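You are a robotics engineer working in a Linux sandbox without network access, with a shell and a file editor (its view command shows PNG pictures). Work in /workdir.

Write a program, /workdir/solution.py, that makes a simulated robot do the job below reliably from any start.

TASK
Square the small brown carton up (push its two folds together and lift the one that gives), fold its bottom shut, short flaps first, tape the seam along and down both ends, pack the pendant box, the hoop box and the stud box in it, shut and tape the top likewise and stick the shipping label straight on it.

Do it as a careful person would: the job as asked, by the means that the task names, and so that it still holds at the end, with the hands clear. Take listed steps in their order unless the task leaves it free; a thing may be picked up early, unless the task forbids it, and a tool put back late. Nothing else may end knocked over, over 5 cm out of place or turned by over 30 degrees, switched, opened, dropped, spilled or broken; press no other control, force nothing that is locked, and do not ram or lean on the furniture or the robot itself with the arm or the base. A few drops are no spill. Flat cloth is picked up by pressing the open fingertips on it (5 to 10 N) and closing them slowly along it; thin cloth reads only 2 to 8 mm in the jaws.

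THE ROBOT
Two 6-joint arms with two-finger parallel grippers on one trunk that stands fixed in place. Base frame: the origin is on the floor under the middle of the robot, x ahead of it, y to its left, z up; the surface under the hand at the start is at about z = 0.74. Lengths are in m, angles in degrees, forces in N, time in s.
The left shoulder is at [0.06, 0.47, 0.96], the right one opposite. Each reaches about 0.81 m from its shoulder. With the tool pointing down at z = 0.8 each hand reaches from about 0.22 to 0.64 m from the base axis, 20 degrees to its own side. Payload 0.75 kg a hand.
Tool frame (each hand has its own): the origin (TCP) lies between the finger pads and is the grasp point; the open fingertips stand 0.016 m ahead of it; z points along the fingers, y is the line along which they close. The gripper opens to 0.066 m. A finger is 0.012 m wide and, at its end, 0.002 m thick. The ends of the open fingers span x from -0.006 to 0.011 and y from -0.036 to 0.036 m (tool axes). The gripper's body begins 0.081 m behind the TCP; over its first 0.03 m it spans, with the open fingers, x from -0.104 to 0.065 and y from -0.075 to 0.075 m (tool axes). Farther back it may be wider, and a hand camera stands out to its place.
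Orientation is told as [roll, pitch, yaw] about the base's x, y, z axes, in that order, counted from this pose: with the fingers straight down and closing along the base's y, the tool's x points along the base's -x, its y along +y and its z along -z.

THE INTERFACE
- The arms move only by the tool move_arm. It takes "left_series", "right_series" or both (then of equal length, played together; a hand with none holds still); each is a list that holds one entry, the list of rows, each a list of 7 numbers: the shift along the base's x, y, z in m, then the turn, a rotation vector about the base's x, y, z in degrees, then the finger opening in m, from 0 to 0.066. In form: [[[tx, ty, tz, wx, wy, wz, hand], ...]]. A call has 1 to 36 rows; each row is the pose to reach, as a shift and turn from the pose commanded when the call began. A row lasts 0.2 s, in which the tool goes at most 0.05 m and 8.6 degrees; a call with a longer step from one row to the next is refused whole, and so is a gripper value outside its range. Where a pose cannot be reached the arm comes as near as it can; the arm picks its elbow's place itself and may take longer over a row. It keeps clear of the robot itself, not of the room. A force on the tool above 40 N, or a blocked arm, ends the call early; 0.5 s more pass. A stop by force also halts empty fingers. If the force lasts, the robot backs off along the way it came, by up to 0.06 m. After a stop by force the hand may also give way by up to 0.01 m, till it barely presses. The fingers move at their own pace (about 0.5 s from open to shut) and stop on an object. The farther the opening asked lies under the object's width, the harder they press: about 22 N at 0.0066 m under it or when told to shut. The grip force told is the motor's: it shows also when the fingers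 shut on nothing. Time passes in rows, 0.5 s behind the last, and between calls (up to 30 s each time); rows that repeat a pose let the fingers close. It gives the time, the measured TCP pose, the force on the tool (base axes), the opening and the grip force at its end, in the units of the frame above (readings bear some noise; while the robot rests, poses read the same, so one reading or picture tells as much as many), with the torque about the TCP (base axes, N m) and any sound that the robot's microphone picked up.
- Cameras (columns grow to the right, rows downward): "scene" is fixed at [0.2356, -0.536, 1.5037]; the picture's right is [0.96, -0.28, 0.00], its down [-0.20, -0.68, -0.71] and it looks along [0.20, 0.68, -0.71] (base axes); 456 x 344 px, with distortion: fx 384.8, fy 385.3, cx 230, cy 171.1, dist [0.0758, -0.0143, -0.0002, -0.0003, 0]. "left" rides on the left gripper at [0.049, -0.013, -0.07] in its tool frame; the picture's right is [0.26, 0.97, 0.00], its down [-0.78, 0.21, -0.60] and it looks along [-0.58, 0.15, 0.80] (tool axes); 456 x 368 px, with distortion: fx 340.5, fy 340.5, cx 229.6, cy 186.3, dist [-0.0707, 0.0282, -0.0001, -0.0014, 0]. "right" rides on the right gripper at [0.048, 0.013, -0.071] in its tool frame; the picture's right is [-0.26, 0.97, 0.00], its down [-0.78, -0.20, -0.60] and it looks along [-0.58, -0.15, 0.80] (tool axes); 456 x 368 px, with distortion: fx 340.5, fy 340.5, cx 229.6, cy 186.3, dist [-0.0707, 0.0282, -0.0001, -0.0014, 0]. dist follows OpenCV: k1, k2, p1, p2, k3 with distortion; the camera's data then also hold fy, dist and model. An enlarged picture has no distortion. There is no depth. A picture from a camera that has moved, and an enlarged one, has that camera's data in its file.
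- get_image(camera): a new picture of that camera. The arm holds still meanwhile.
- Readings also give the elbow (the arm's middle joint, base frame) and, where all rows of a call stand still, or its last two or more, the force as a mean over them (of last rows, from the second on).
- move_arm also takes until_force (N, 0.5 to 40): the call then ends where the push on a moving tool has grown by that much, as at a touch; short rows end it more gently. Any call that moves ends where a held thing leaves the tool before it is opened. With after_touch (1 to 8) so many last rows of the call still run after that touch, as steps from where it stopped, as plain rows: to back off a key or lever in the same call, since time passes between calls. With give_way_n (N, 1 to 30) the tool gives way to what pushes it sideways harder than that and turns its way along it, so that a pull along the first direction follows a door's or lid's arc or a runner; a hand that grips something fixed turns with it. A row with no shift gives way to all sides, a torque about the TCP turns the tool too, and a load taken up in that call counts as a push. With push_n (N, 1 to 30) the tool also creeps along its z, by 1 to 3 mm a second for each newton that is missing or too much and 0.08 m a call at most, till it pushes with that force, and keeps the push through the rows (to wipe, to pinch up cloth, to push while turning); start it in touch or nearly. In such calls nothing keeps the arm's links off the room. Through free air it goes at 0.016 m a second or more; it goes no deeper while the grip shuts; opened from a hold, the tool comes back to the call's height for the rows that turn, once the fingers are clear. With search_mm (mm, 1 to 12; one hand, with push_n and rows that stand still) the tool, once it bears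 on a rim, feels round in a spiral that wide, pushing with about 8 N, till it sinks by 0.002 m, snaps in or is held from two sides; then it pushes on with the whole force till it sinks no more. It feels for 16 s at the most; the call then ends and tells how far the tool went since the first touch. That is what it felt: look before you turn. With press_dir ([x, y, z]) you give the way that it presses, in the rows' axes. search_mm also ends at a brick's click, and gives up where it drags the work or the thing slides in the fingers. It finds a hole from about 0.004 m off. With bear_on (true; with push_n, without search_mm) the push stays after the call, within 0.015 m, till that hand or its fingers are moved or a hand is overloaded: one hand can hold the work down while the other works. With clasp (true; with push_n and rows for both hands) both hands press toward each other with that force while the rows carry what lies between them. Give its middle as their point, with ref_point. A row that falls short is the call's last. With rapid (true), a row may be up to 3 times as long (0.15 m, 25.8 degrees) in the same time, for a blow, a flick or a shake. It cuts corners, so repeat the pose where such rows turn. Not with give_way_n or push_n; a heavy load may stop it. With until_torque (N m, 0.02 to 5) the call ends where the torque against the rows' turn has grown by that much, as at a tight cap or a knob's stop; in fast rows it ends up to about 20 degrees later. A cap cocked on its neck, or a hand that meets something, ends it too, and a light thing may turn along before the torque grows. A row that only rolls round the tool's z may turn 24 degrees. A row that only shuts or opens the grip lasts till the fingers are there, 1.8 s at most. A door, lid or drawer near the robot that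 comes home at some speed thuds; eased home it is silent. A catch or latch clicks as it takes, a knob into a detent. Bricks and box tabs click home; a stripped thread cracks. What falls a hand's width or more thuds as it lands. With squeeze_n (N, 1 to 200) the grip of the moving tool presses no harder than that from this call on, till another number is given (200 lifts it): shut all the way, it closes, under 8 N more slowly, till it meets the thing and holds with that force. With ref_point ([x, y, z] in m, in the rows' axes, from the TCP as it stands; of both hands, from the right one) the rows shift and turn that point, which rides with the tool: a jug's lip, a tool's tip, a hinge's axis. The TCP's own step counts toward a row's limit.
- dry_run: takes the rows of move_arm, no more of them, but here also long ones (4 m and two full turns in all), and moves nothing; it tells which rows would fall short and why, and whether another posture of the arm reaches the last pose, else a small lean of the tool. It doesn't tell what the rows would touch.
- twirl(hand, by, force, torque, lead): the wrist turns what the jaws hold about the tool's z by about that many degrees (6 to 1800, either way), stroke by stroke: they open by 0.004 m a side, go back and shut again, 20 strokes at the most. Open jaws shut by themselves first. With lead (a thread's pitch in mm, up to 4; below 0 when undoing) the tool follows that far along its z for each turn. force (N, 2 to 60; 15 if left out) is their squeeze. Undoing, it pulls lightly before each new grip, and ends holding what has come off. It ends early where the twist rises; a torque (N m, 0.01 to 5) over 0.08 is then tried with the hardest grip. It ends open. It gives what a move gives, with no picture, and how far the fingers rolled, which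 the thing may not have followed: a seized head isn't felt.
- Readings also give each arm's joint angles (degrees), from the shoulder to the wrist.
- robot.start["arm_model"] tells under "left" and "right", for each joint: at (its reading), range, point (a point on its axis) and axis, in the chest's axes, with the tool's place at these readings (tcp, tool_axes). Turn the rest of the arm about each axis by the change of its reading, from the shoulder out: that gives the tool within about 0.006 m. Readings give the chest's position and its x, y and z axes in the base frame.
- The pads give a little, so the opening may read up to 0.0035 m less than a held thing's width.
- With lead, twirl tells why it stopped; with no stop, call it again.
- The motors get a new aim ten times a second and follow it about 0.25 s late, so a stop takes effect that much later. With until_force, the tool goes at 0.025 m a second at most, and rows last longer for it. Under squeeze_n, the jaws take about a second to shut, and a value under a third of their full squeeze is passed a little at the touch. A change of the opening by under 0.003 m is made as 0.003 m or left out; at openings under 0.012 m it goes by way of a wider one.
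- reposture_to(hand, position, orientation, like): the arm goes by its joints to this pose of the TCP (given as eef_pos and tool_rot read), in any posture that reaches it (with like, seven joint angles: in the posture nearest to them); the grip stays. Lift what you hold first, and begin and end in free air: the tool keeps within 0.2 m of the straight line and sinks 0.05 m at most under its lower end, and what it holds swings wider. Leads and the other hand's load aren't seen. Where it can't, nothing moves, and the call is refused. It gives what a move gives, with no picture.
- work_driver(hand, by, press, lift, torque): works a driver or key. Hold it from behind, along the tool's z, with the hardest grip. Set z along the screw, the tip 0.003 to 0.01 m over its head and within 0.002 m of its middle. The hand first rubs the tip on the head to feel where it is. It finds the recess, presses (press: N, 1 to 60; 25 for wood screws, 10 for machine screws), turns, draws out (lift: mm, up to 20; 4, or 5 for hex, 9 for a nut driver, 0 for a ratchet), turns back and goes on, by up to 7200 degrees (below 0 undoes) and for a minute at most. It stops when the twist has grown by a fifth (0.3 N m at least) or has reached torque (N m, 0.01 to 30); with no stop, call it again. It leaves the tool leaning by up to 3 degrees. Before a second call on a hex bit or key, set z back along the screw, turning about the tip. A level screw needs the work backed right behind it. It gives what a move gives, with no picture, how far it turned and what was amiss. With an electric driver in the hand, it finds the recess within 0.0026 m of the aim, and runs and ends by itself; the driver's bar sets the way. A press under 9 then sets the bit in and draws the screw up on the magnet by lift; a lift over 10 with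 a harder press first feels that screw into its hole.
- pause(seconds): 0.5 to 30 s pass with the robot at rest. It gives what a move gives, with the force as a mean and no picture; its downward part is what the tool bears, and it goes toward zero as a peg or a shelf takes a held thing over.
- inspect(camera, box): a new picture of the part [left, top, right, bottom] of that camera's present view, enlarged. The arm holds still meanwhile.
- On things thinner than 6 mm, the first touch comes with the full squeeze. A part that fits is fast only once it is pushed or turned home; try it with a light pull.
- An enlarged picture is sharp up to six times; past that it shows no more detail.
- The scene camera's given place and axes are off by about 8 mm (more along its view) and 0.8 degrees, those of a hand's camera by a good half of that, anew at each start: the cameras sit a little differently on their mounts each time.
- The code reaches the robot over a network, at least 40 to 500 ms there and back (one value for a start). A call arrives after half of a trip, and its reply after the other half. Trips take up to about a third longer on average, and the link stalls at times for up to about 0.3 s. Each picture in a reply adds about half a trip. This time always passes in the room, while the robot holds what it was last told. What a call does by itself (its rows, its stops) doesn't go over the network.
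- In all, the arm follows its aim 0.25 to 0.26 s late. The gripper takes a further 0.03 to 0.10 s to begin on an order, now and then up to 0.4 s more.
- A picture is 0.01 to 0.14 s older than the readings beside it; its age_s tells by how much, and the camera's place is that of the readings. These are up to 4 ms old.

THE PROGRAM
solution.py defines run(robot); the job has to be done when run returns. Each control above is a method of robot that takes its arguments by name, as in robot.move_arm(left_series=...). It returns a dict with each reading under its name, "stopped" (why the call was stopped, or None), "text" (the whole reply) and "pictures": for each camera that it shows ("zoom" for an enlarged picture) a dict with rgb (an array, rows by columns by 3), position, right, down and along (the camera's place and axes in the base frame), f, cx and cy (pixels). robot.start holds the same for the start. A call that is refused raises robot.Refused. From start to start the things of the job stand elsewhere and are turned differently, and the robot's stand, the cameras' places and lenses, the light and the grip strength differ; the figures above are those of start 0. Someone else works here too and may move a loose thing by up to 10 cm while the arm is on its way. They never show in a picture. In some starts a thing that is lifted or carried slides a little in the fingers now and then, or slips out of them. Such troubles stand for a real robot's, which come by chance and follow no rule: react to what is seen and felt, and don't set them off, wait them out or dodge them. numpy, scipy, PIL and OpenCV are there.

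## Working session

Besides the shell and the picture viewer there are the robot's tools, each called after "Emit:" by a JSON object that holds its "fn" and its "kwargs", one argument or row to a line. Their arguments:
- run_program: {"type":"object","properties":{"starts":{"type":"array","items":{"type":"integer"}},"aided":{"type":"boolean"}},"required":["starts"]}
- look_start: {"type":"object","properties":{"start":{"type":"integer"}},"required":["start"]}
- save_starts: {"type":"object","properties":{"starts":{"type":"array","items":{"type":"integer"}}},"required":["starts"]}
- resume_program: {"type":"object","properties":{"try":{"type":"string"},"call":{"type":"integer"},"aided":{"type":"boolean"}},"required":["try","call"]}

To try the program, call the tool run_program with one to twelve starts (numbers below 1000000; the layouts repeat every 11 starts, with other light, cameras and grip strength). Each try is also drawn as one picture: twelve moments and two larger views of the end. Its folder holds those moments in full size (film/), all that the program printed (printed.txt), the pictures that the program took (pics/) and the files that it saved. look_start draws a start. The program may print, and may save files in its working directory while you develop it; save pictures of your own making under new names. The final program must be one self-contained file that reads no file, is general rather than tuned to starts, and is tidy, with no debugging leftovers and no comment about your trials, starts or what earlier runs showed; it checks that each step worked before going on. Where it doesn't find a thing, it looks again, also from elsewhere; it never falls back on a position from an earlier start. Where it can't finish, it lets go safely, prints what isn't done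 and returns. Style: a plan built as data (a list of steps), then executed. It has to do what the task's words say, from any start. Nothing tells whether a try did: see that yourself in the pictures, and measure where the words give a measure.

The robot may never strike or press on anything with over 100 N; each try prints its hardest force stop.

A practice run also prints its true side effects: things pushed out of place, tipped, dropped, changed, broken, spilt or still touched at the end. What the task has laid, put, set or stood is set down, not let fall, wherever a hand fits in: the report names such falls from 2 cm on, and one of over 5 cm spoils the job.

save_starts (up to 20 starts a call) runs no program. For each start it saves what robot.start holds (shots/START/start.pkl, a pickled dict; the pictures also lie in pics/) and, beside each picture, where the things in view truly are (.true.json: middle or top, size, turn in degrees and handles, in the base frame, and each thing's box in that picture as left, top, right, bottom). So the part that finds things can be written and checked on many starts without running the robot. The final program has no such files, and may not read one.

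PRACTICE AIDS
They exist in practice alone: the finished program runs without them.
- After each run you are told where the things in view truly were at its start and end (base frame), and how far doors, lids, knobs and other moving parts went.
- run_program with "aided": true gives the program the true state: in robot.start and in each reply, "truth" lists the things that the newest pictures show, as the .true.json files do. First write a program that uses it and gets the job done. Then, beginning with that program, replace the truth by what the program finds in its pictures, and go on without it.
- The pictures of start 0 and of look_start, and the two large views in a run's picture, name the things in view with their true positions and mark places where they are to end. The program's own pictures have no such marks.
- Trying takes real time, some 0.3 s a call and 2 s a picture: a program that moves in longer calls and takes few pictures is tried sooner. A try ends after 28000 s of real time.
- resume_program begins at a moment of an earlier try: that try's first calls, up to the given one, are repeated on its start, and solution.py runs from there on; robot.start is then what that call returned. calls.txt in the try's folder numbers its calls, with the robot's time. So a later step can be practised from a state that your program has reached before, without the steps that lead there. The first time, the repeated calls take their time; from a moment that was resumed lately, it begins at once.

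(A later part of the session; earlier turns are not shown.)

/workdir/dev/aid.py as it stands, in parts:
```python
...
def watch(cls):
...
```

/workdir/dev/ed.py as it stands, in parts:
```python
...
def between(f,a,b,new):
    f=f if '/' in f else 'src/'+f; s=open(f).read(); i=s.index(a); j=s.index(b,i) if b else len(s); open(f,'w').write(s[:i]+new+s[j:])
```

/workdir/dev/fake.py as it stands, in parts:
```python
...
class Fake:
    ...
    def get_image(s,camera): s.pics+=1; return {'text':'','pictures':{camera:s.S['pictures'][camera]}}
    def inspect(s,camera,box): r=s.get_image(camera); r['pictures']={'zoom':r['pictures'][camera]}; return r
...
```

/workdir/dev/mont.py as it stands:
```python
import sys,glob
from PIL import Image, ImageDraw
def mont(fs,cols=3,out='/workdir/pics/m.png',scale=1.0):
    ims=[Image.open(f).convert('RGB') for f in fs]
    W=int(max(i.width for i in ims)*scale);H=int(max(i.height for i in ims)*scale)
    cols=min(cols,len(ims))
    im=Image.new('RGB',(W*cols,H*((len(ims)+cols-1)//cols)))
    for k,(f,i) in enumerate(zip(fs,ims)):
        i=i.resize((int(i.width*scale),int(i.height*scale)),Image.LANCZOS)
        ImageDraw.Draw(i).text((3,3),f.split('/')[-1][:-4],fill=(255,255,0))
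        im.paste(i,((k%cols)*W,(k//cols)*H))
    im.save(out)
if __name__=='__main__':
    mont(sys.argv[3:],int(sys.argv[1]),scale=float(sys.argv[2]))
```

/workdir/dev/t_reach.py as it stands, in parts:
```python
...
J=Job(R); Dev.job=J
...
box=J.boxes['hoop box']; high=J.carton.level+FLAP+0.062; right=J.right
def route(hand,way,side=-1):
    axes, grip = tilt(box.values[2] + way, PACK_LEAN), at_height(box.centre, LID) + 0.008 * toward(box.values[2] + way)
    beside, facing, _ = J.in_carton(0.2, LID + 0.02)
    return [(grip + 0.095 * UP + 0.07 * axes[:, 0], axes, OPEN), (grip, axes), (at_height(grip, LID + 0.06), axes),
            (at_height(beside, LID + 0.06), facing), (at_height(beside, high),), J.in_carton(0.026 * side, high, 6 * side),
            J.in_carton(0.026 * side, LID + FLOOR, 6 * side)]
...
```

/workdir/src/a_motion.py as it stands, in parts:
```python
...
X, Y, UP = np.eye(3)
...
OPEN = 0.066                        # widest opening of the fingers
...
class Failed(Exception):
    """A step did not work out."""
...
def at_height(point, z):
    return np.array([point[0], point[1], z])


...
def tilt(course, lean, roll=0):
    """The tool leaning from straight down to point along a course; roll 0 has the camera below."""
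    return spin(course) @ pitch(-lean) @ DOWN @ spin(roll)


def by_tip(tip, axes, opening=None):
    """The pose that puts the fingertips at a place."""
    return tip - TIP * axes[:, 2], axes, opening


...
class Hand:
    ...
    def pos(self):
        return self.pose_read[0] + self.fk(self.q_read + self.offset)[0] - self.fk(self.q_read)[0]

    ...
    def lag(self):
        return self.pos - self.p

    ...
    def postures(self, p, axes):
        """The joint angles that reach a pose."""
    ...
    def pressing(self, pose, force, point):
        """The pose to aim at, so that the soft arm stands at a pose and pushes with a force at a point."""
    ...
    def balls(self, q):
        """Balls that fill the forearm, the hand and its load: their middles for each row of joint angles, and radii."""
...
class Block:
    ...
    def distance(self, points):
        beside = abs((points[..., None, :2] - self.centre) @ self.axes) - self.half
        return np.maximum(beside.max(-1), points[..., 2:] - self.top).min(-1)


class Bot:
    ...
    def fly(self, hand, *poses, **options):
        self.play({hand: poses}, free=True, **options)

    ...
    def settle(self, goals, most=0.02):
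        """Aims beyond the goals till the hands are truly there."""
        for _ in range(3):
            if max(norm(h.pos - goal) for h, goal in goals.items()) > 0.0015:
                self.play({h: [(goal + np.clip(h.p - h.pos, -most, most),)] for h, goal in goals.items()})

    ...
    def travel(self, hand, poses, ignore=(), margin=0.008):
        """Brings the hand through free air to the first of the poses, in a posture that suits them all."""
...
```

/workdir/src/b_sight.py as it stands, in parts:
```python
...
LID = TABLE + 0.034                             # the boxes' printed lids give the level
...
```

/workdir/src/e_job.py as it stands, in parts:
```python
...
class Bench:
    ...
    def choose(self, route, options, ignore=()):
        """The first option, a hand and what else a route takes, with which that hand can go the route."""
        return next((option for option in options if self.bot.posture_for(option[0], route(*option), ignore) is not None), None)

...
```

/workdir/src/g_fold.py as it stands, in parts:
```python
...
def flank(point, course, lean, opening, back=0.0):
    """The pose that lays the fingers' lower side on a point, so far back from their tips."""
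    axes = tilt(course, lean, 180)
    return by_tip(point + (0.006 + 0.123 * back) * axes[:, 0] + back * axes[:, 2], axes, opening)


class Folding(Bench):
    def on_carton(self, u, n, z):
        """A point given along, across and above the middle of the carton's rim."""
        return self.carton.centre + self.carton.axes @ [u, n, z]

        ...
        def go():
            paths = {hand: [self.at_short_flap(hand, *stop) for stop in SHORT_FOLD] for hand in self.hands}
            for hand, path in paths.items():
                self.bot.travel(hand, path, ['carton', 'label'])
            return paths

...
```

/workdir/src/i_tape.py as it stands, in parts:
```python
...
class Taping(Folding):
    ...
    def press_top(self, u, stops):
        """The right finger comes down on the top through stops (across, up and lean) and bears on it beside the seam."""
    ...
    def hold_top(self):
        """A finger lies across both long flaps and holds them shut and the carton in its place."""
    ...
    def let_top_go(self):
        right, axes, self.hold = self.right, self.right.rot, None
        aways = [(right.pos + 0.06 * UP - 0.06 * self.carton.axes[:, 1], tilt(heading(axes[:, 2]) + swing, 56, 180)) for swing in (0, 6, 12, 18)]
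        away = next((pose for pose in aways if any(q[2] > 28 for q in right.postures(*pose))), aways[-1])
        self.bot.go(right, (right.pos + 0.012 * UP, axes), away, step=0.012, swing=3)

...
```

```bash
cd /workdir && cat > dev/t_reach2.py <<'EOF'
exec(open('/workdir/dev/t_reach.py').read().split("for yaw in map")[0])
thing=box
def droute(hand, lean, way, roll, top=LID):
    axes = tilt(thing.values[2] + way, lean, roll)
    tip = at_height(thing.centre, top + 0.003)
    return [by_tip(tip + 0.09 * UP + 0.03 * axes[:, 0], axes, OPEN), by_tip(tip, axes), by_tip(tip + [0.06,0,0], axes)]
for yaw in map(float,sys.argv[1:]):
    print('yaw',yaw,'   x .18 ...26 step .01')
    for y in np.arange(-0.26,-0.73,-0.05):
        row=''
        for x in np.arange(0.18,0.265,0.01):
            box.values=np.r_[x,y,yaw]
            o=J.choose(droute,[(right,l,w,r) for r in (0,180) for l in (0,12,24,36) for w in (90,-90)],['carton','table'])
            row+=' '+('%2d%+3d/%d'%(o[1],o[2],o[3]>0) if o else '   .   ')
        print(f'{y:.2f}',row)
box.values=np.r_[0.225,-0.5,90]
r=route(right,0)
for q in right.postures(*r[1][:2]): print(q, [ (n,(b.distance(right.balls(q)[0])-right.balls(q)[1]).round(3)) for n,b in J.bot.blocks.items() if n=='stand'])
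print(right.limits)
EOF
time python3 dev/t_reach2.py 90 70 110
```

```text
yaw 90.0    x .18 ...26 step .01
-0.26     .    36+90/0  0+90/0  0+90/0  0+90/0  0+90/0  0+90/0  0+90/0  0+90/0
-0.31     .    36+90/0  0+90/0  0+90/0  0+90/0  0+90/0  0+90/0  0+90/0  0+90/0
-0.36     .    36+90/0  0+90/0  0+90/0  0+90/0  0+90/0  0+90/0  0+90/0  0+90/0
-0.41     .       .     0+90/0  0+90/0  0+90/0  0+90/0  0+90/0  0+90/0  0+90/0
-0.46     .       .       .     0-90/0  0-90/0  0-90/0  0-90/0  0-90/0  0-90/0
-0.51     .       .       .     0-90/0  0-90/0  0-90/0  0-90/0  0-90/0  0-90/0
-0.56     .       .     0+90/0  0+90/0  0+90/0  0+90/0  0+90/0  0+90/0  0+90/0
-0.61     .    36+90/0  0+90/0  0+90/0  0+90/0  0+90/0  0+90/0  0+90/0  0+90/0
-0.66     .    36+90/0  0+90/0  0+90/0  0+90/0  0+90/0  0+90/0  0+90/0  0+90/0
-0.71  12+90/0 12+90/0  0+90/0  0+90/0  0+90/0  0+90/0  0+90/0  0+90/0  0+90/0
yaw 70.0    x .18 ...26 step .01
-0.26     .       .       .     0+90/0  0+90/0  0+90/0  0+90/0  0+90/0  0+90/0
-0.31     .       .       .     0+90/0  0+90/0  0+90/0  0+90/0  0+90/0  0+90/0
-0.36     .       .       .     0+90/0  0+90/0  0+90/0  0+90/0  0+90/0  0+90/0
-0.41     .       .       .     0+90/0  0+90/0  0+90/0  0+90/0  0+90/0  0+90/0
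-0.46     .       .       .     0+90/0  0+90/0  0+90/0  0+90/0  0+90/0  0+90/0
-0.51     .       .       .       .    12+90/1  0-90/0  0-90/0  0-90/0  0-90/0
-0.56     .       .       .       .    12+90/1  0-90/0  0-90/0  0-90/0  0-90/0
-0.61     .       .       .     0+90/0  0+90/0  0-90/0  0-90/0  0-90/0  0-90/0
-0.66  24+90/0  0+90/0  0+90/0  0+90/0  0+90/0  0+90/0  0+90/0  0+90/0  0+90/0
-0.71   0+90/0  0+90/0  0+90/0  0+90/0  0+90/0  0+90/0  0+90/0  0+90/0  0+90/0
yaw 110.0    x .18 ...26 step .01
-0.26     .       .       .     0+90/0  0+90/0  0+90/0  0+90/0  0+90/0  0+90/0
-0.31     .       .       .     0+90/0  0+90/0  0+90/0  0+90/0  0+90/0  0-90/0
-0.36     .       .       .       .    12+90/1  0-90/0  0-90/0  0-90/0  0-90/0
-0.41     .       .       .       .    12+90/1  0-90/0  0-90/0  0-90/0  0-90/0
-0.46     .       .       .     0+90/0  0+90/0  0+90/0  0+90/0  0+90/0  0+90/0
-0.51     .       .       .     0+90/0  0+90/0  0+90/0  0+90/0  0+90/0  0+90/0
-0.56     .       .       .     0+90/0  0+90/0  0+90/0  0+90/0  0+90/0  0+90/0
-0.61     .       .       .     0+90/0  0+90/0  0+90/0  0+90/0  0+90/0  0+90/0
-0.66     .       .       .     0+90/0  0+90/0  0+90/0  0+90/0  0+90/0  0+90/0
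-0.71   0-90/0  0-90/0  0-90/0  0+90/0  0+90/0  0+90/0  0+90/0  0+90/0  0+90/0
[ -30.375    9.076  154.45    36.015   33.342 -153.569] [('stand', array([[ 0.072,  0.006,  0.07 ,  0.   ,  0.072, -0.008,  0.084,  0.009,  0.012,  0.025,  0.06 ,  0.065,  0.044,  0.086,  0.379,  0.331,  0.283,  0.235,  0.187,  0.139]]))]
[ -30.375    9.076  154.45  -143.985  -33.342   26.431] [('stand', array([[ 0.072,  0.006,  0.07 ,  0.   ,  0.072, -0.008,  0.084,  0.009,  0.012,  0.025,  0.06 ,  0.065,  0.044,  0.086,  0.379,  0.331,  0.283,  0.235,  0.187,  0.139]]))]
[[-173.  173.]
 [-102.   68.]
 [   4.  176.]
 [-173.  173.]
 [-103.  124.]
 [-173.  173.]]
real	0m1.624s
user	0m1.779s
sys	0m0.048s
```

```bash
cd /workdir && ls runs/132_start1021/pics/*.png | tail -32 | xargs -n1 basename | tr '\n' ' '; grep -n "inspect\|get_image" runs/132_start1021/calls.txt | sed -n '45,75p' | cut -d: -f2 | tr '\n' ';'
```

```text
487_left.png 492_right.png 495_zoom.png 497_left.png 501_right.png 504_zoom.png 506_left.png 511_right.png 515_left.png 517_left.png 519_left.png 522_right.png 524_right.png 526_right.png 528_right.png 537_zoom.png 538_zoom.png 540_left.png 544_right.png 547_zoom.png 549_left.png 553_right.png 556_zoom.png 559_left.png 563_right.png 567_left.png 569_left.png 571_left.png 574_right.png 576_right.png 578_right.png 580_right.png 217 309.1 s inspect;229 328.8 s inspect;234 336.5 s inspect;242 350.0 s inspect;243 350.1 s get_image;244 350.2 s get_image;255 367.7 s inspect;256 367.8 s get_image;257 367.9 s get_image;268 384.0 s inspect;269 384.1 s get_image;277 398.2 s inspect;278 398.3 s get_image;284 405.4 s inspect;285 405.5 s get_image;303 432.9 s inspect;308 441.3 s inspect;321 459.7 s get_image;322 461.0 s inspect;326 465.0 s get_image;330 471.6 s inspect;356 512.5 s inspect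;357 512.6 s get_image;386 562.4 s inspect;387 564.8 s inspect;390 567.6 s get_image;395 574.6 s get_image;398 582.1 s inspect;400 584.2 s get_image;404 589.7 s get_image;407 598.8 s inspect;
```

```bash
cd /workdir && ls runs/132_start1021/pics/*.png | xargs -n1 basename | awk -F_ '$1>300 && $1<440' | tr '\n' ' '; P=runs/132_start1021/pics; python3 dev/mont.py 3 1.2 $(ls $P/*.png | awk -F'[/_]' '$(NF-1)>330 && $(NF-1)<400' | tail -6)
```

```text
304_zoom.png 305_right.png 314_zoom.png 315_right.png 321_zoom.png 322_right.png 342_zoom.png 347_zoom.png 361_left.png 362_zoom.png 366_right.png 370_zoom.png 398_zoom.png 399_right.png 430_zoom.png 431_zoom.png 434_left.png 439_right.png 
```

View /workdir/pics/m.png

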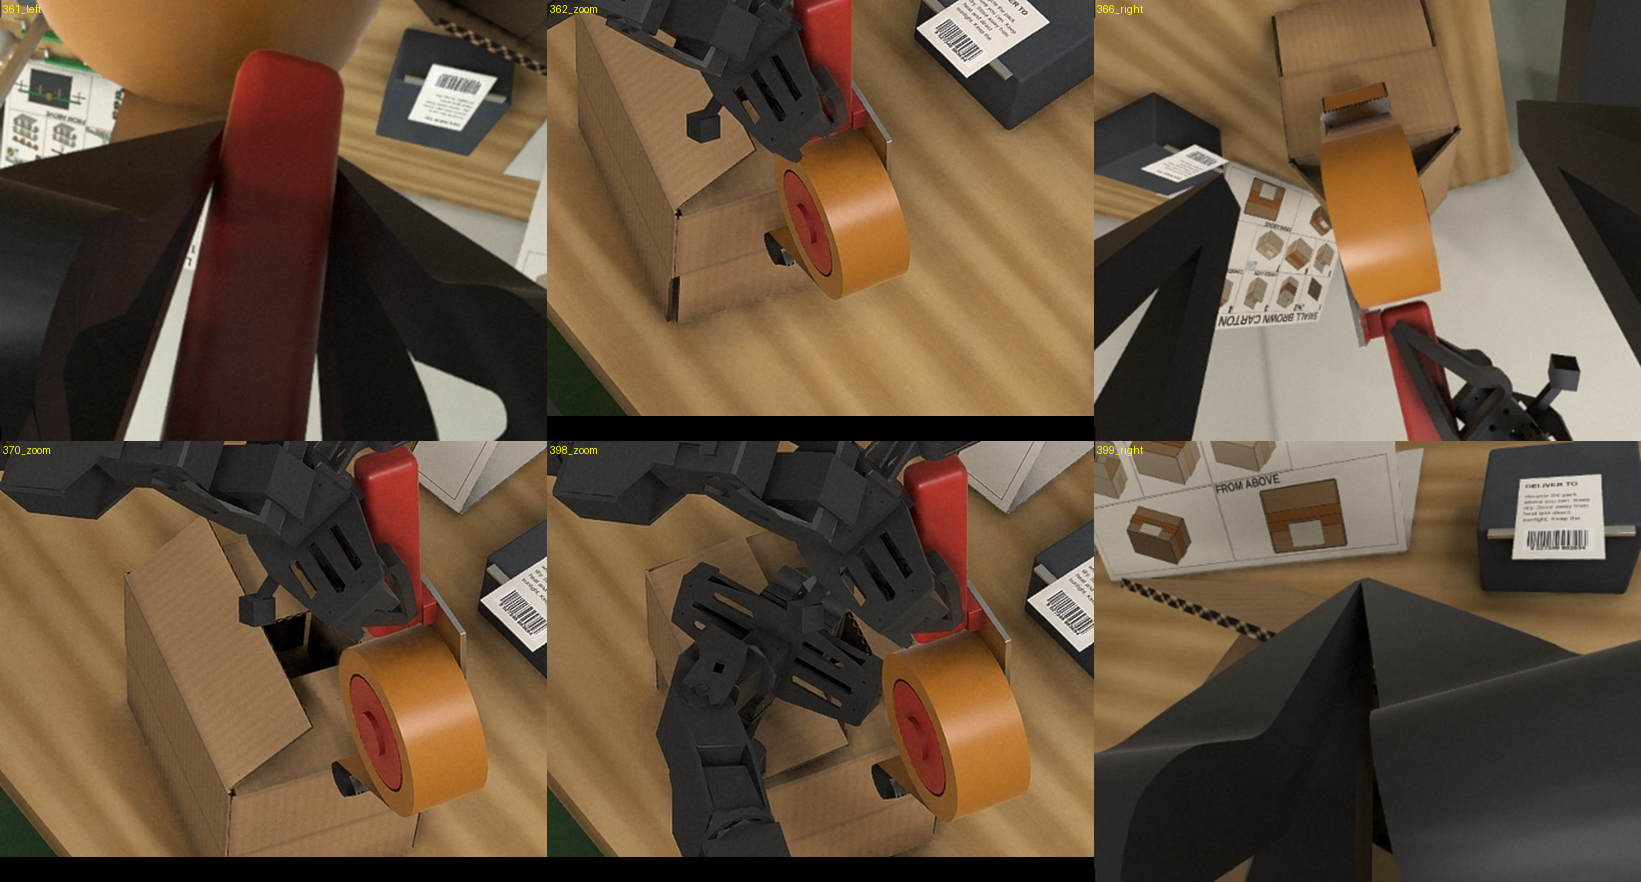

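```bash
cd /workdir && cat > solution.py <<'EOF'
import numpy as np, json
def run(robot):
    s=robot.start
    print(*[l[:130] for l in s['text'].split('\n') if l.startswith(('time','heard','left_eef','left_tool','left_ft_f','right_eef','right_tool','right_ft','right_joint','left_joint','stopped'))],sep='\n')
    r=robot.get_image(camera='scene'); p=r['pictures']['scene']
    for t in r['truth']:
        if t['name'].startswith(('small','carton','red')): print({k:v for k,v in t.items() if k in('name','centre','top','yaw','now','pivot')})
    d=np.array(s['right_eef_pos'])-p['position']; z=d@p['along']; u,v=p['cx']+p['f']*(d@p['right'])/z,p['cy']+p['f']*(d@p['down'])/z; h=p['f']*.16/z
    robot.inspect(camera='scene',box=[int(max(0,u-h*1.2)),int(max(0,v-h)),int(min(455,u+h*1.2)),int(min(343,v+h))]); robot.get_image(camera='left'); robot.get_image(camera='right')
EOF
```

```text
(no output)
```

Emit:
{"fn": "resume_program", "kwargs": {
  "try": "132_start1021",
  "call": 341,
  "aided": true
}}

```text
start 1021: the program ran to its end; ended at 492 s after 4 calls; force stops 1, the hardest at 41 N; side effects: order carton back bottom is still touched; tape gun is still touched; order carton front bottom is still touched; tape gun does not stay where it was left; picture: runs/133_start1021/film.png
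truly, at the start (base frame, m): pendant box middle [0.392, 0.043, 0.757], turned -158.0 degrees; small brown carton inside top [0.349, 0.346, 0.819], turned -92.0 degrees; hoop box middle [0.362, -0.093, 0.757], turned 152.0 degrees; stud box middle [0.539, -0.011, 0.757], turned 48.0 degrees; shipping label middle [0.658, 0.084, 0.815], turned -90.0 degrees; small brown carton right bottom flap middle [0.304, 0.172, 0.744], turned to -0.0 degrees (shut 90.0, open 0.0); small brown carton back bottom flap middle [0.301, 0.197, 0.751], turned to 0.0 degrees (shut 90.0, open 0.0); small brown carton right wall middle [0.384, 0.169, 0.744], turned to 2.0 degrees (shut 90.0, open 0.0); small brown carton back wall middle [0.385, 0.195, 0.751], turned to 178.0 degrees (shut 90.0, open 0.0); small brown carton left wall middle [0.389, 0.37, 0.748], turned to 2.0 degrees (shut 90.0, open 0.0); small brown carton left top flap middle [0.469, 0.368, 0.748], turned to 0.0 degrees (shut 90.0, open 0.0); small brown carton left bottom flap middle [0.31, 0.372, 0.748], turned to 0.0 degrees (shut 90.0, open 0.0); small brown carton front top flap middle [0.473, 0.342, 0.742], turned to -0.0 degrees (shut 90.0, open 0.0); small brown carton front bottom flap middle [0.305, 0.347, 0.742], turned to -0.0 degrees (shut 90.0, open 0.0); small brown carton back top flap middle [0.469, 0.193, 0.751], turned to 0.0 degrees (shut 90.0, open 0.0); black fan pendant middle [0.555, -0.215, 0.77], turned -90.0 degrees
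truly, at the end (base frame, m): small brown carton middle [0.328, 0.155, 0.86], turned -106.0 degrees; stud box middle [0.325, -0.384, 0.757], turned 90.0 degrees; shipping label middle [0.658, 0.084, 0.815], turned -90.0 degrees; small brown carton back bottom flap middle [0.447, 0.117, 0.943], turned to 38.9 degrees (shut 90.0, open 0.0); red tape gun middle [0.372, -0.037, 1.114], turned -98.0 degrees; small brown carton front bottom flap middle [0.359, 0.147, 0.923], turned to 67.2 degrees (shut 90.0, open 0.0); small brown carton left bottom flap middle [0.416, 0.194, 0.907], turned to 88.9 degrees (shut 90.0, open 0.0); small brown carton right bottom flap middle [0.382, 0.071, 0.908], turned to 87.8 degrees (shut 90.0, open 0.0); small brown carton right wall middle [0.373, 0.034, 0.864], turned to 88.2 degrees (shut 90.0, open 0.0); small brown carton back top flap middle [0.48, 0.107, 0.785], turned to -1.3 degrees (shut 90.0, open 0.0); small brown carton left top flap middle [0.434, 0.229, 0.785], turned to 0.0 degrees (shut 90.0, open 0.0); small brown carton right top flap middle [0.377, 0.033, 0.785], turned to -0.0 degrees (shut 90.0, open 0.0); label feeder middle [0.696, 0.083, 0.777], turned -90.0 degrees; black fan pendant middle [0.555, -0.215, 0.77], turned -90.0 degrees; gold fan pendant middle [0.591, -0.215, 0.77], turned -90.0 degrees
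truly, parts that move: small brown carton right bottom flap turns from 90 (shut) to 0 (open) degrees: -0 at the start, -0 to 93.5 on the way, 87.8 at the end; small brown carton back bottom flap turns from 90 (shut) to 0 (open) degrees: 0 at the start, 0 to 68.5 on the way, 38.9 at the end; small brown carton right wall turns from 90 (shut) to 0 (open) degrees: 2 at the start, 2 to 135 on the way, 88.2 at the end; small brown carton back wall turns from 90 (shut) to 0 (open) degrees: 178 at the start, 45 to 178 on the way, 91.8 at the end; small brown carton left wall turns from 90 (shut) to 0 (open) degrees: 2 at the start, 2 to 135 on the way, 88.2 at the end; small brown carton left top flap turns from 90 (shut) to 0 (open) degrees: 0 at the start, 0 to 0 on the way, 0 at the end; small brown carton left bottom flap turns from 90 (shut) to 0 (open) degrees: 0 at the start, 0 to 93.4 on the way, 88.9 at the end; small brown carton front top flap turns from 90 (shut) to 0 (open) degrees: -0 at the start, -0.3 to 7.7 on the way, 7.7 at the end
time_s: 491.6
left_eef_pos: [0.371, -0.0162, 1.1618]
left_tool_rot: [-21.6, -33.9, -1.3]
left_ft_force: [0.1, -1.5, -1.3]
left_joint angles: [63.0, 25.2, 0.0, 43.3, -16.9, 75.7, 53.8]
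right_eef_pos: [0.4076, 0.1422, 0.9835]
right_tool_rot: [-2.1, 72.2, -158.3]
right_ft_force: [0.8, 3.4, 5.0]
right_ft_torque: [-0.53, 0.8, 0.07]
right_joint angles: [72.0, 50.3, 0.0, 51.5, -76.7, 46.7, -89.7]
stopped in row 19 (right hand): the force on the tool passed its limit at 41 N (the readings are from after the stop); the command
{'name': 'small brown carton', 'centre': [0.328, 0.155, 0.86], 'yaw': -106.0}
{'name': 'small brown carton back bottom flap', 'centre': [0.447, 0.117, 0.942], 'pivot': [0.472, 0.109, 0.914], 'now': 38.9}
{'name': 'red tape gun', 'centre': [0.372, -0.037, 1.114], 'yaw': -97.0}
{'name': 'small brown carton front bottom flap', 'centre': [0.359, 0.147, 0.922], 'pivot': [0.326, 0.156, 0.906], 'now': 67.5}
{'name': 'small brown carton left bottom flap', 'centre': [0.416, 0.194, 0.907], 'pivot': [0.427, 0.231, 0.906], 'now': 88.9}
{'name': 'small brown carton right bottom flap', 'centre': [0.382, 0.071, 0.908], 'pivot': [0.371, 0.035, 0.906], 'now': 87.9}
{'name': 'small brown carton back wall', 'centre': [0.474, 0.109, 0.868], 'pivot': [0.445, 0.013, 0.868], 'now': 91.8}
{'name': 'small brown carton left wall', 'centre': [0.429, 0.23, 0.864], 'pivot': [0.5, 0.205, 0.868], 'now': 88.2}
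{'name': 'small brown carton right wall', 'centre': [0.373, 0.034, 0.864], 'pivot': [0.302, 0.059, 0.86], 'now': 88.2}
{'name': 'small brown carton back top flap', 'centre': [0.479, 0.107, 0.785], 'pivot': [0.477, 0.108, 0.823], 'now': -1.3}
{'name': 'small brown carton left top flap', 'centre': [0.433, 0.229, 0.785], 'pivot': [0.432, 0.229, 0.823], 'now': 0.0}
{'name': 'small brown carton front top flap', 'centre': [0.337, 0.153, 0.777], 'pivot': [0.33, 0.155, 0.815], 'now': 7.7}
```

```bash
cd /workdir && P=runs/133_start1021/pics; ls $P; python3 dev/mont.py 3 1.2 $P/*zoom.png $P/*left.png $P/*right.png
```

```text
384_scene.json
384_scene.png
385_zoom.json
385_zoom.png
386_left.json
386_left.png
387_right.json
387_right.png
```

View /workdir/pics/m.png

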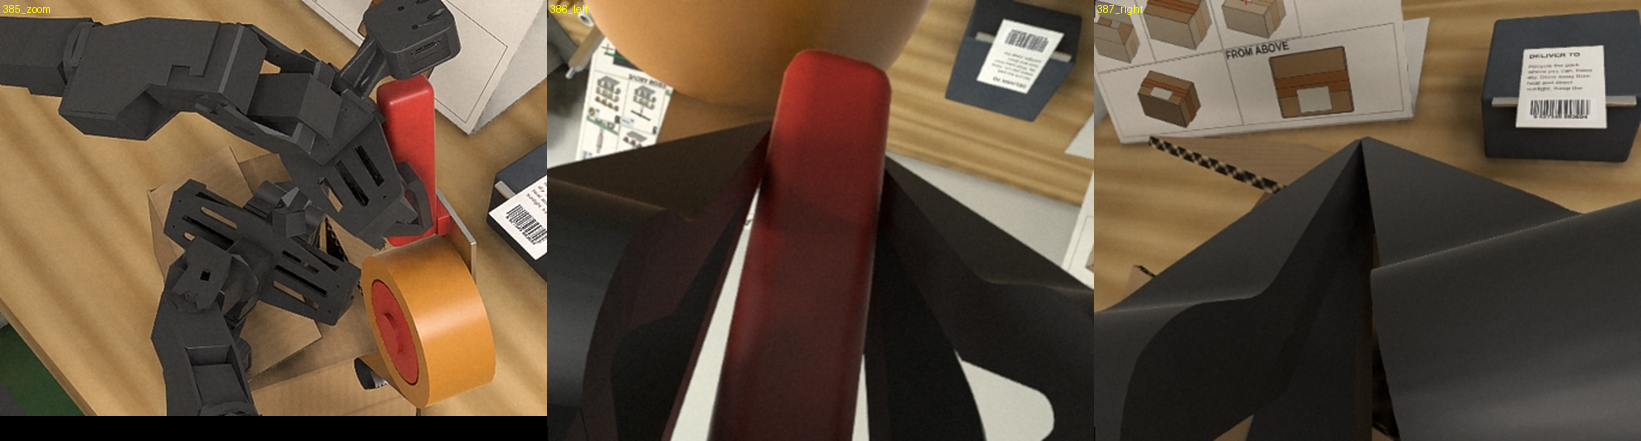

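```bash
cd /workdir && cat > dev/t_swing.py <<'EOF'
exec(open('/workdir/dev/t_reach.py').read().split("box=J.boxes")[0])
self=J; right=J.right; del J.bot.blocks['carton']
for legs in (True,False):
  for x in (0.385,0.40,0.43):
    print('legs',legs,'x',x,' yaw -108..-94')
    for y in (0.10,0.11,0.12,0.13,0.14):
        row=''
        for yaw in range(-108,-93,2):
            J.carton.legs=legs; J.carton.values=np.r_[x,y,yaw,90,88,88,52,34]
            def last(swing,u=-0.01): return flank(self.on_carton(u, 0.018, 0.006), self.carton.values[2] + 90 + swing, 66, 0)
            row+=' %2d'%next((s for s in range(10,60) if any(q[2]>36 for q in right.postures(*last(s)[:2]))),99)
        print(y,row)
EOF
python3 dev/t_swing.py; sed -n 1,200p src/b_sight.py | grep -n "def \|^class " 
```

```text
legs True x 0.385  yaw -108..-94
0.1  19 18 16 14 12 10 10 10
0.11  22 21 19 17 15 13 12 10
0.12  26 24 22 20 18 16 15 13
0.13  29 27 25 23 21 20 18 16
0.14  32 30 28 26 25 23 21 19
legs True x 0.4  yaw -108..-94
0.1  21 19 17 15 13 12 10 10
0.11  24 22 20 18 17 15 13 11
0.12  27 25 23 21 20 18 16 14
0.13  30 28 26 25 23 21 19 17
0.14  33 31 30 28 26 24 22 21
legs True x 0.43  yaw -108..-94
0.1  24 22 20 18 16 15 13 11
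0.11  27 25 23 21 20 18 16 14
0.12  30 28 26 25 23 21 19 17
0.13  33 31 30 28 26 24 22 21
0.14  37 35 33 31 30 28 26 24
legs False x 0.385  yaw -108..-94
0.1  20 19 17 15 13 11 10 10
0.11  23 22 20 18 16 14 13 11
0.12  26 25 23 21 19 17 16 14
0.13  30 28 26 24 22 21 19 17
0.14  33 31 29 27 26 24 22 20
legs False x 0.4  yaw -108..-94
0.1  22 20 18 16 14 13 11 10
0.11  25 23 21 19 17 16 14 12
0.12  28 26 24 22 21 19 17 15
0.13  31 29 27 26 24 22 20 18
0.14  34 33 31 29 27 25 24 22
legs False x 0.43  yaw -108..-94
0.1  25 23 21 19 17 16 14 12
0.11  28 26 24 22 21 19 17 15
0.12  31 29 27 26 24 22 20 18
0.13  34 33 31 29 27 25 24 22
0.14  38 36 34 33 31 29 27 25
13:class View:
16:    def __init__(self, picture, hand=None):
28:    def place(self, errors):
40:    def project(self, points):
44:    def shows(self, pixels, border=3):
47:    def local_rays(self, pixels):
51:    def pixel_size(self, points):
55:    def tones(self):
61:    def slopes(self):
67:    def hues(self):
76:    def arms(self):
81:    def unprinted(self):
89:    def cover(self, middles, radii):
96:    def at(self, image, pixels):
101:def features(view):
112:def matches(a, b, seen_a, seen_b):
131:def sightings(views):
145:def adjust(views, errors):
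150:    def misses(guess, weight):
161:    def residuals(guess):
181:class Eyes:
184:    def __init__(self, bot):
188:    def look(self, hand=None):
192:    def zoom(self, point, radius):
```

```bash
cd /workdir
python3 - <<'EOF'
exec(open('dev/ed.py').read())
between('src/i_tape.py','    def press_top(self, u, stops):','    def hold_top(self):','''    def press_top(self, u, stops):
        """The right finger comes down on the top through stops (across, up and lean) and bears on it beside the seam.
        The gripper's body passes close by the near rim, so where the hand does not get down it tries again less far in."""
        bot, right = self.bot, self.right

        def route(hand, swing):
            return [flank(self.on_carton(u, n - back, z), self.carton.values[2] + 90 + swing, lean, 0) for n, z, lean in (*stops, (0.018, 0.006, 66))]

        for force, back in ((20, 0), (16, 0.005), (12, 0.009)):
            bent = [(right, swing) for swing in range(10, 41, 2) if any(q[2] > 36 for q in right.postures(*route(right, swing)[-1][:2]))]
            poses = route(*self.choose(route, bent, ['carton']) or (right, 40))
            bot.travel(right, poses, ['carton'])
            bot.fly(right, poses[1], step=0.015)
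            bot.settle({right: right.p})
            self.hold = poses[-1], -force * UP, self.on_carton(u, 0.018 - back, 0.006)
            with contextlib.suppress(Failed):
                bot.go(right, *poses[2:-1], step=0.008, swing=3)
                if right.lag[2] < 0.025:
                    bot.go(right, right.pressing(*self.hold), step=0.008, swing=3)
                    if right.pos[2] < poses[-1][0][2] + 0.015:
                        return self.watch(90, 90, (90, 25, 90), (90, 25, 90), plain=0.46)
            self.let_top_go()
            self.watch(*self.carton.folds, plain=0.46)
        raise Failed('the right hand cannot bear on the carton')

''')
EOF
cat dev/ed.py; grep -n "def zoom" -A16 src/b_sight.py; cat src/k_label.py
```

```text
def sub(f,a,b,n=1):
    f=f if '/' in f else 'src/'+f; s=open(f).read(); assert s.count(a)>=1,(f,a); s=s.replace(a,b) if n==0 else s.replace(a,b,n); open(f,'w').write(s)
def between(f,a,b,new):
    f=f if '/' in f else 'src/'+f; s=open(f).read(); i=s.index(a); j=s.index(b,i) if b else len(s); open(f,'w').write(s[:i]+new+s[j:])
192:    def zoom(self, point, radius):
193-        """An enlarged scene picture of what lies round a point, or None if that is out of its sight."""
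194-        middle = self.whole.project(point)
195-        half = radius * self.whole.focal[0] / norm(point - self.whole.eye) * np.array([1.15, 0.87])
196-        if not self.whole.shows(middle, -0.3 * half[1]):
197-            return None
198-        middle = np.clip(middle, half, self.whole.size - half)
199-        box = [int(edge) for edge in (*np.maximum(middle - half, 0), *(middle + half))]
200-        return View(self.bot.call('inspect', camera='scene', box=box)['pictures']['zoom']).place(self.errors)
201-
202-    def calibrate(self, views):
203-        self.errors, points, counts = adjust(views, self.errors)
204-        self.whole.place(self.errors)
205-        for hand, offset in zip(self.bot.hands, (self.errors[6:12], self.errors[18:24])):
206-            hand.q, hand.offset = hand.q + offset - hand.offset, offset
207-            hand.p, hand.R = hand.fk(hand.q)
208-        return points, counts


# ---------------------------------------------------------------- the label

BITE = 0.012            # how far the fingers take the label's free end
LABEL_ASIDE = 0.038     # of its middle from the seam, so that it lies on one flap
PEEL = [(0.008, 0.008), (0, 0.02), (-0.01, 0.04), (-0.03, 0.07)]    # the fingertips' way: inward and up


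class Labelling(Carrying):
    def peel_route(self, hand, roll, swing, _):
        along, axes = self.label.axes[:, 0], tilt(self.label.values[2] + swing, 62, roll)
        return [by_tip(self.label.tip + (BITE + inward) * along + up * UP, axes, None if up or inward else 0.024)
                for inward, up in ((-0.06, 0.04), (-0.035, 0), (0, 0), *PEEL)]

    def over_label(self, hand, flap, u, up):
        """A point over the label's place, so far from its middle toward the hand that brings it."""
        return self.on_carton(-hand.sign * u, flap * LABEL_ASIDE, 1.5 * CARD + up)

    def lay_route(self, hand, roll, swing, flap, skew=0.0):
        """The label hangs from the fingers: its far end lands first, and the rest is laid down about it."""
        back = -hand.sign * toward(self.carton.values[2] - skew)
        return [by_tip(self.over_label(hand, flap, -LABEL[0] / 2, up) + arc(rise, back, LABEL[0] - BITE), tilt(heading(-back) + swing, lean, roll))
                for up, rise, lean in ((0.04, 35, 62), (0.01, 35, 62), (0, 35, 62), (0, 26, 63), (0, 18, 65), (0, 10, 67), (0, 3, 68))]

    def press_pose(self, hand, flap, u, up):
        """The pose of the other hand."""
        return by_tip(self.over_label(hand, flap, u, up), tilt(heading(-hand.sign * self.carton.axes[:, 0]), 35, 180), 0.03)

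    def label_way(self):
        """The hand, its roll and the flap with which the label can be brought to the carton as it stands."""
        def works(hand, roll, swing, flap):
            other, way = self.hands[hand is self.left], (hand, roll, swing, flap)
            routes = ((hand, self.peel_route(*way), ['label']), (hand, self.lay_route(*way), ['carton']),
                      (other, [self.press_pose(hand, flap, u, up) for u, up in ((-0.03, 0.06), (-0.03, 0), (0.035, 0))], ['carton']))
            return all(self.bot.posture_for(*route, 0.012) is not None for route in routes)

        self.note(self.carton)
        ways = [(hand, roll, swing, flap) for swing in (0, 12, -12) for hand in (self.right, self.left) for roll in (90, -90) for flap in (-1, 1)]
        return next((way for way in ways if works(*way)), None)

    def place_for_label(self):
        """Moves the carton, if it stands where the hand must be to take the label."""
        carton, values = self.carton, self.carton.values
        if self.label_way():
            return
        places = [np.array([x, y, -90]) for x in np.arange(max(self.edge + 0.08, 0.31), 0.43, 0.03) for y in np.arange(-0.15, 0.25, 0.03)]
        for place in sorted(places, key=lambda place: norm(place[:2] - values[:2])):
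            free = self.bot.blocks['label'].distance(at_height(place, TABLE) + [[0.08, y, 0] for y in (-0.1, 0, 0.1)]).min() > 0.04
            carton.values = np.r_[place, values[3:]]
            if free and self.label_way() and all(self.bot.posture_for(hand, [self.at_end(hand, rolled(place, -90), gap) for gap in (0.16, 0.1)],
                                                                      ['carton']) is not None for hand in self.hands):
                carton.values = values
                self.note(carton)
                return self.shove(place)
        raise Failed('the label and the carton cannot both be reached')

    def take_label(self):
        """Pinches the label's free end and peels it off its feeder."""
        bot, self.way = self.bot, self.label_way()
        self.park()
        bot.grip(self.way[0], 0.024)
        hand, poses = self.approach(self.label, self.peel_route, [self.way])
        bot.fly(hand, poses[1], step=0.012)
        bot.settle({hand: hand.p})
        bot.track(hand, [(poses[1][0] / 2 + poses[2][0] / 2,), poses[2]], 0.006, step=0.006)
        bot.grip(hand, 0)
        bot.go(hand, *poses[3:], step=0.005)

    def label_skew(self, length):
        """Sees how far from straight the label lies on the carton, over that length. None if it does not show."""
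        hand, _, _, flap = self.way
        laid = LaidLabel(np.r_[self.over_label(hand, flap, 0, 0)[:2], self.carton.values[2] + 90 - 90 * hand.sign], length)
        view = self.eyes.zoom(laid.centre, laid.radius)
        if view and laid.update([view], far=False):
            return wrap(laid.values[2] - self.carton.values[2], 180)

    def lay_label(self):
        """Lays the label on a flap, and again if it is not straight."""
        bot, hand, total = self.bot, self.way[0], 0
        hand.load = np.array([[0, 0, 0.05, 0.03], [0, 0, 0.08, 0.03]])
        _, poses = self.approach(self.carton, self.lay_route, [self.way], free=[self.hands[hand is self.left]])
        hand.load = NOTHING
        for last in (False, False, True):
            bot.fly(hand, poses[1], step=0.01)
            bot.track(hand, poses[1:], 0.006, step=0.005)
            skew = self.label_skew(0.06)
            if last or skew is None or abs(skew) < 2.5:
                return
            bot.go(hand, *poses[-2:0:-1], step=0.006)
            total += skew
            poses = self.lay_route(*self.way, total)

    def stick_label(self):
        """The other hand presses the label on, which also frees it from the fingers."""
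        bot, (hand, _, _, flap) = self.bot, self.way
        other = self.hands[hand is self.left]

        def press(u):
            bot.go(other, self.press_pose(hand, flap, u, 0.015), step=0.012)
            bot.go(other, other.pressing(self.press_pose(hand, flap, u, 0), -12 * UP, self.over_label(hand, flap, u, 0)), step=0.005)

        def lift():
            bot.go(other, (other.pos + 0.015 * UP, other.rot), step=0.008)

        bot.travel(other, [self.press_pose(hand, flap, u, up) for u, up in ((-0.03, 0.06), (-0.03, 0), (0.035, 0))], ['carton'])
        bot.fly(other, self.press_pose(hand, flap, -0.03, 0.02))
        press(-0.03)
        lift()
        press(0.003)
        bot.grip(hand, 0.012)
        back = -hand.sign * self.carton.axes[:, 0]
        bot.shift(hand, 0.05 * back, step=0.004)
        bot.fly(hand, (hand.p + 0.04 * back + 0.04 * UP,))
        for u in (0.02, 0.036, -0.015, -0.038):
            lift()
            press(u)
        lift()
        bot.fly(other, (other.p + 0.05 * UP,))
        self.park()
        self.find(self.carton)
        skew = self.label_skew(LABEL[0])
        if skew is None or abs(skew) > 6:
            raise Failed('the label does not lie straight on the carton')
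```

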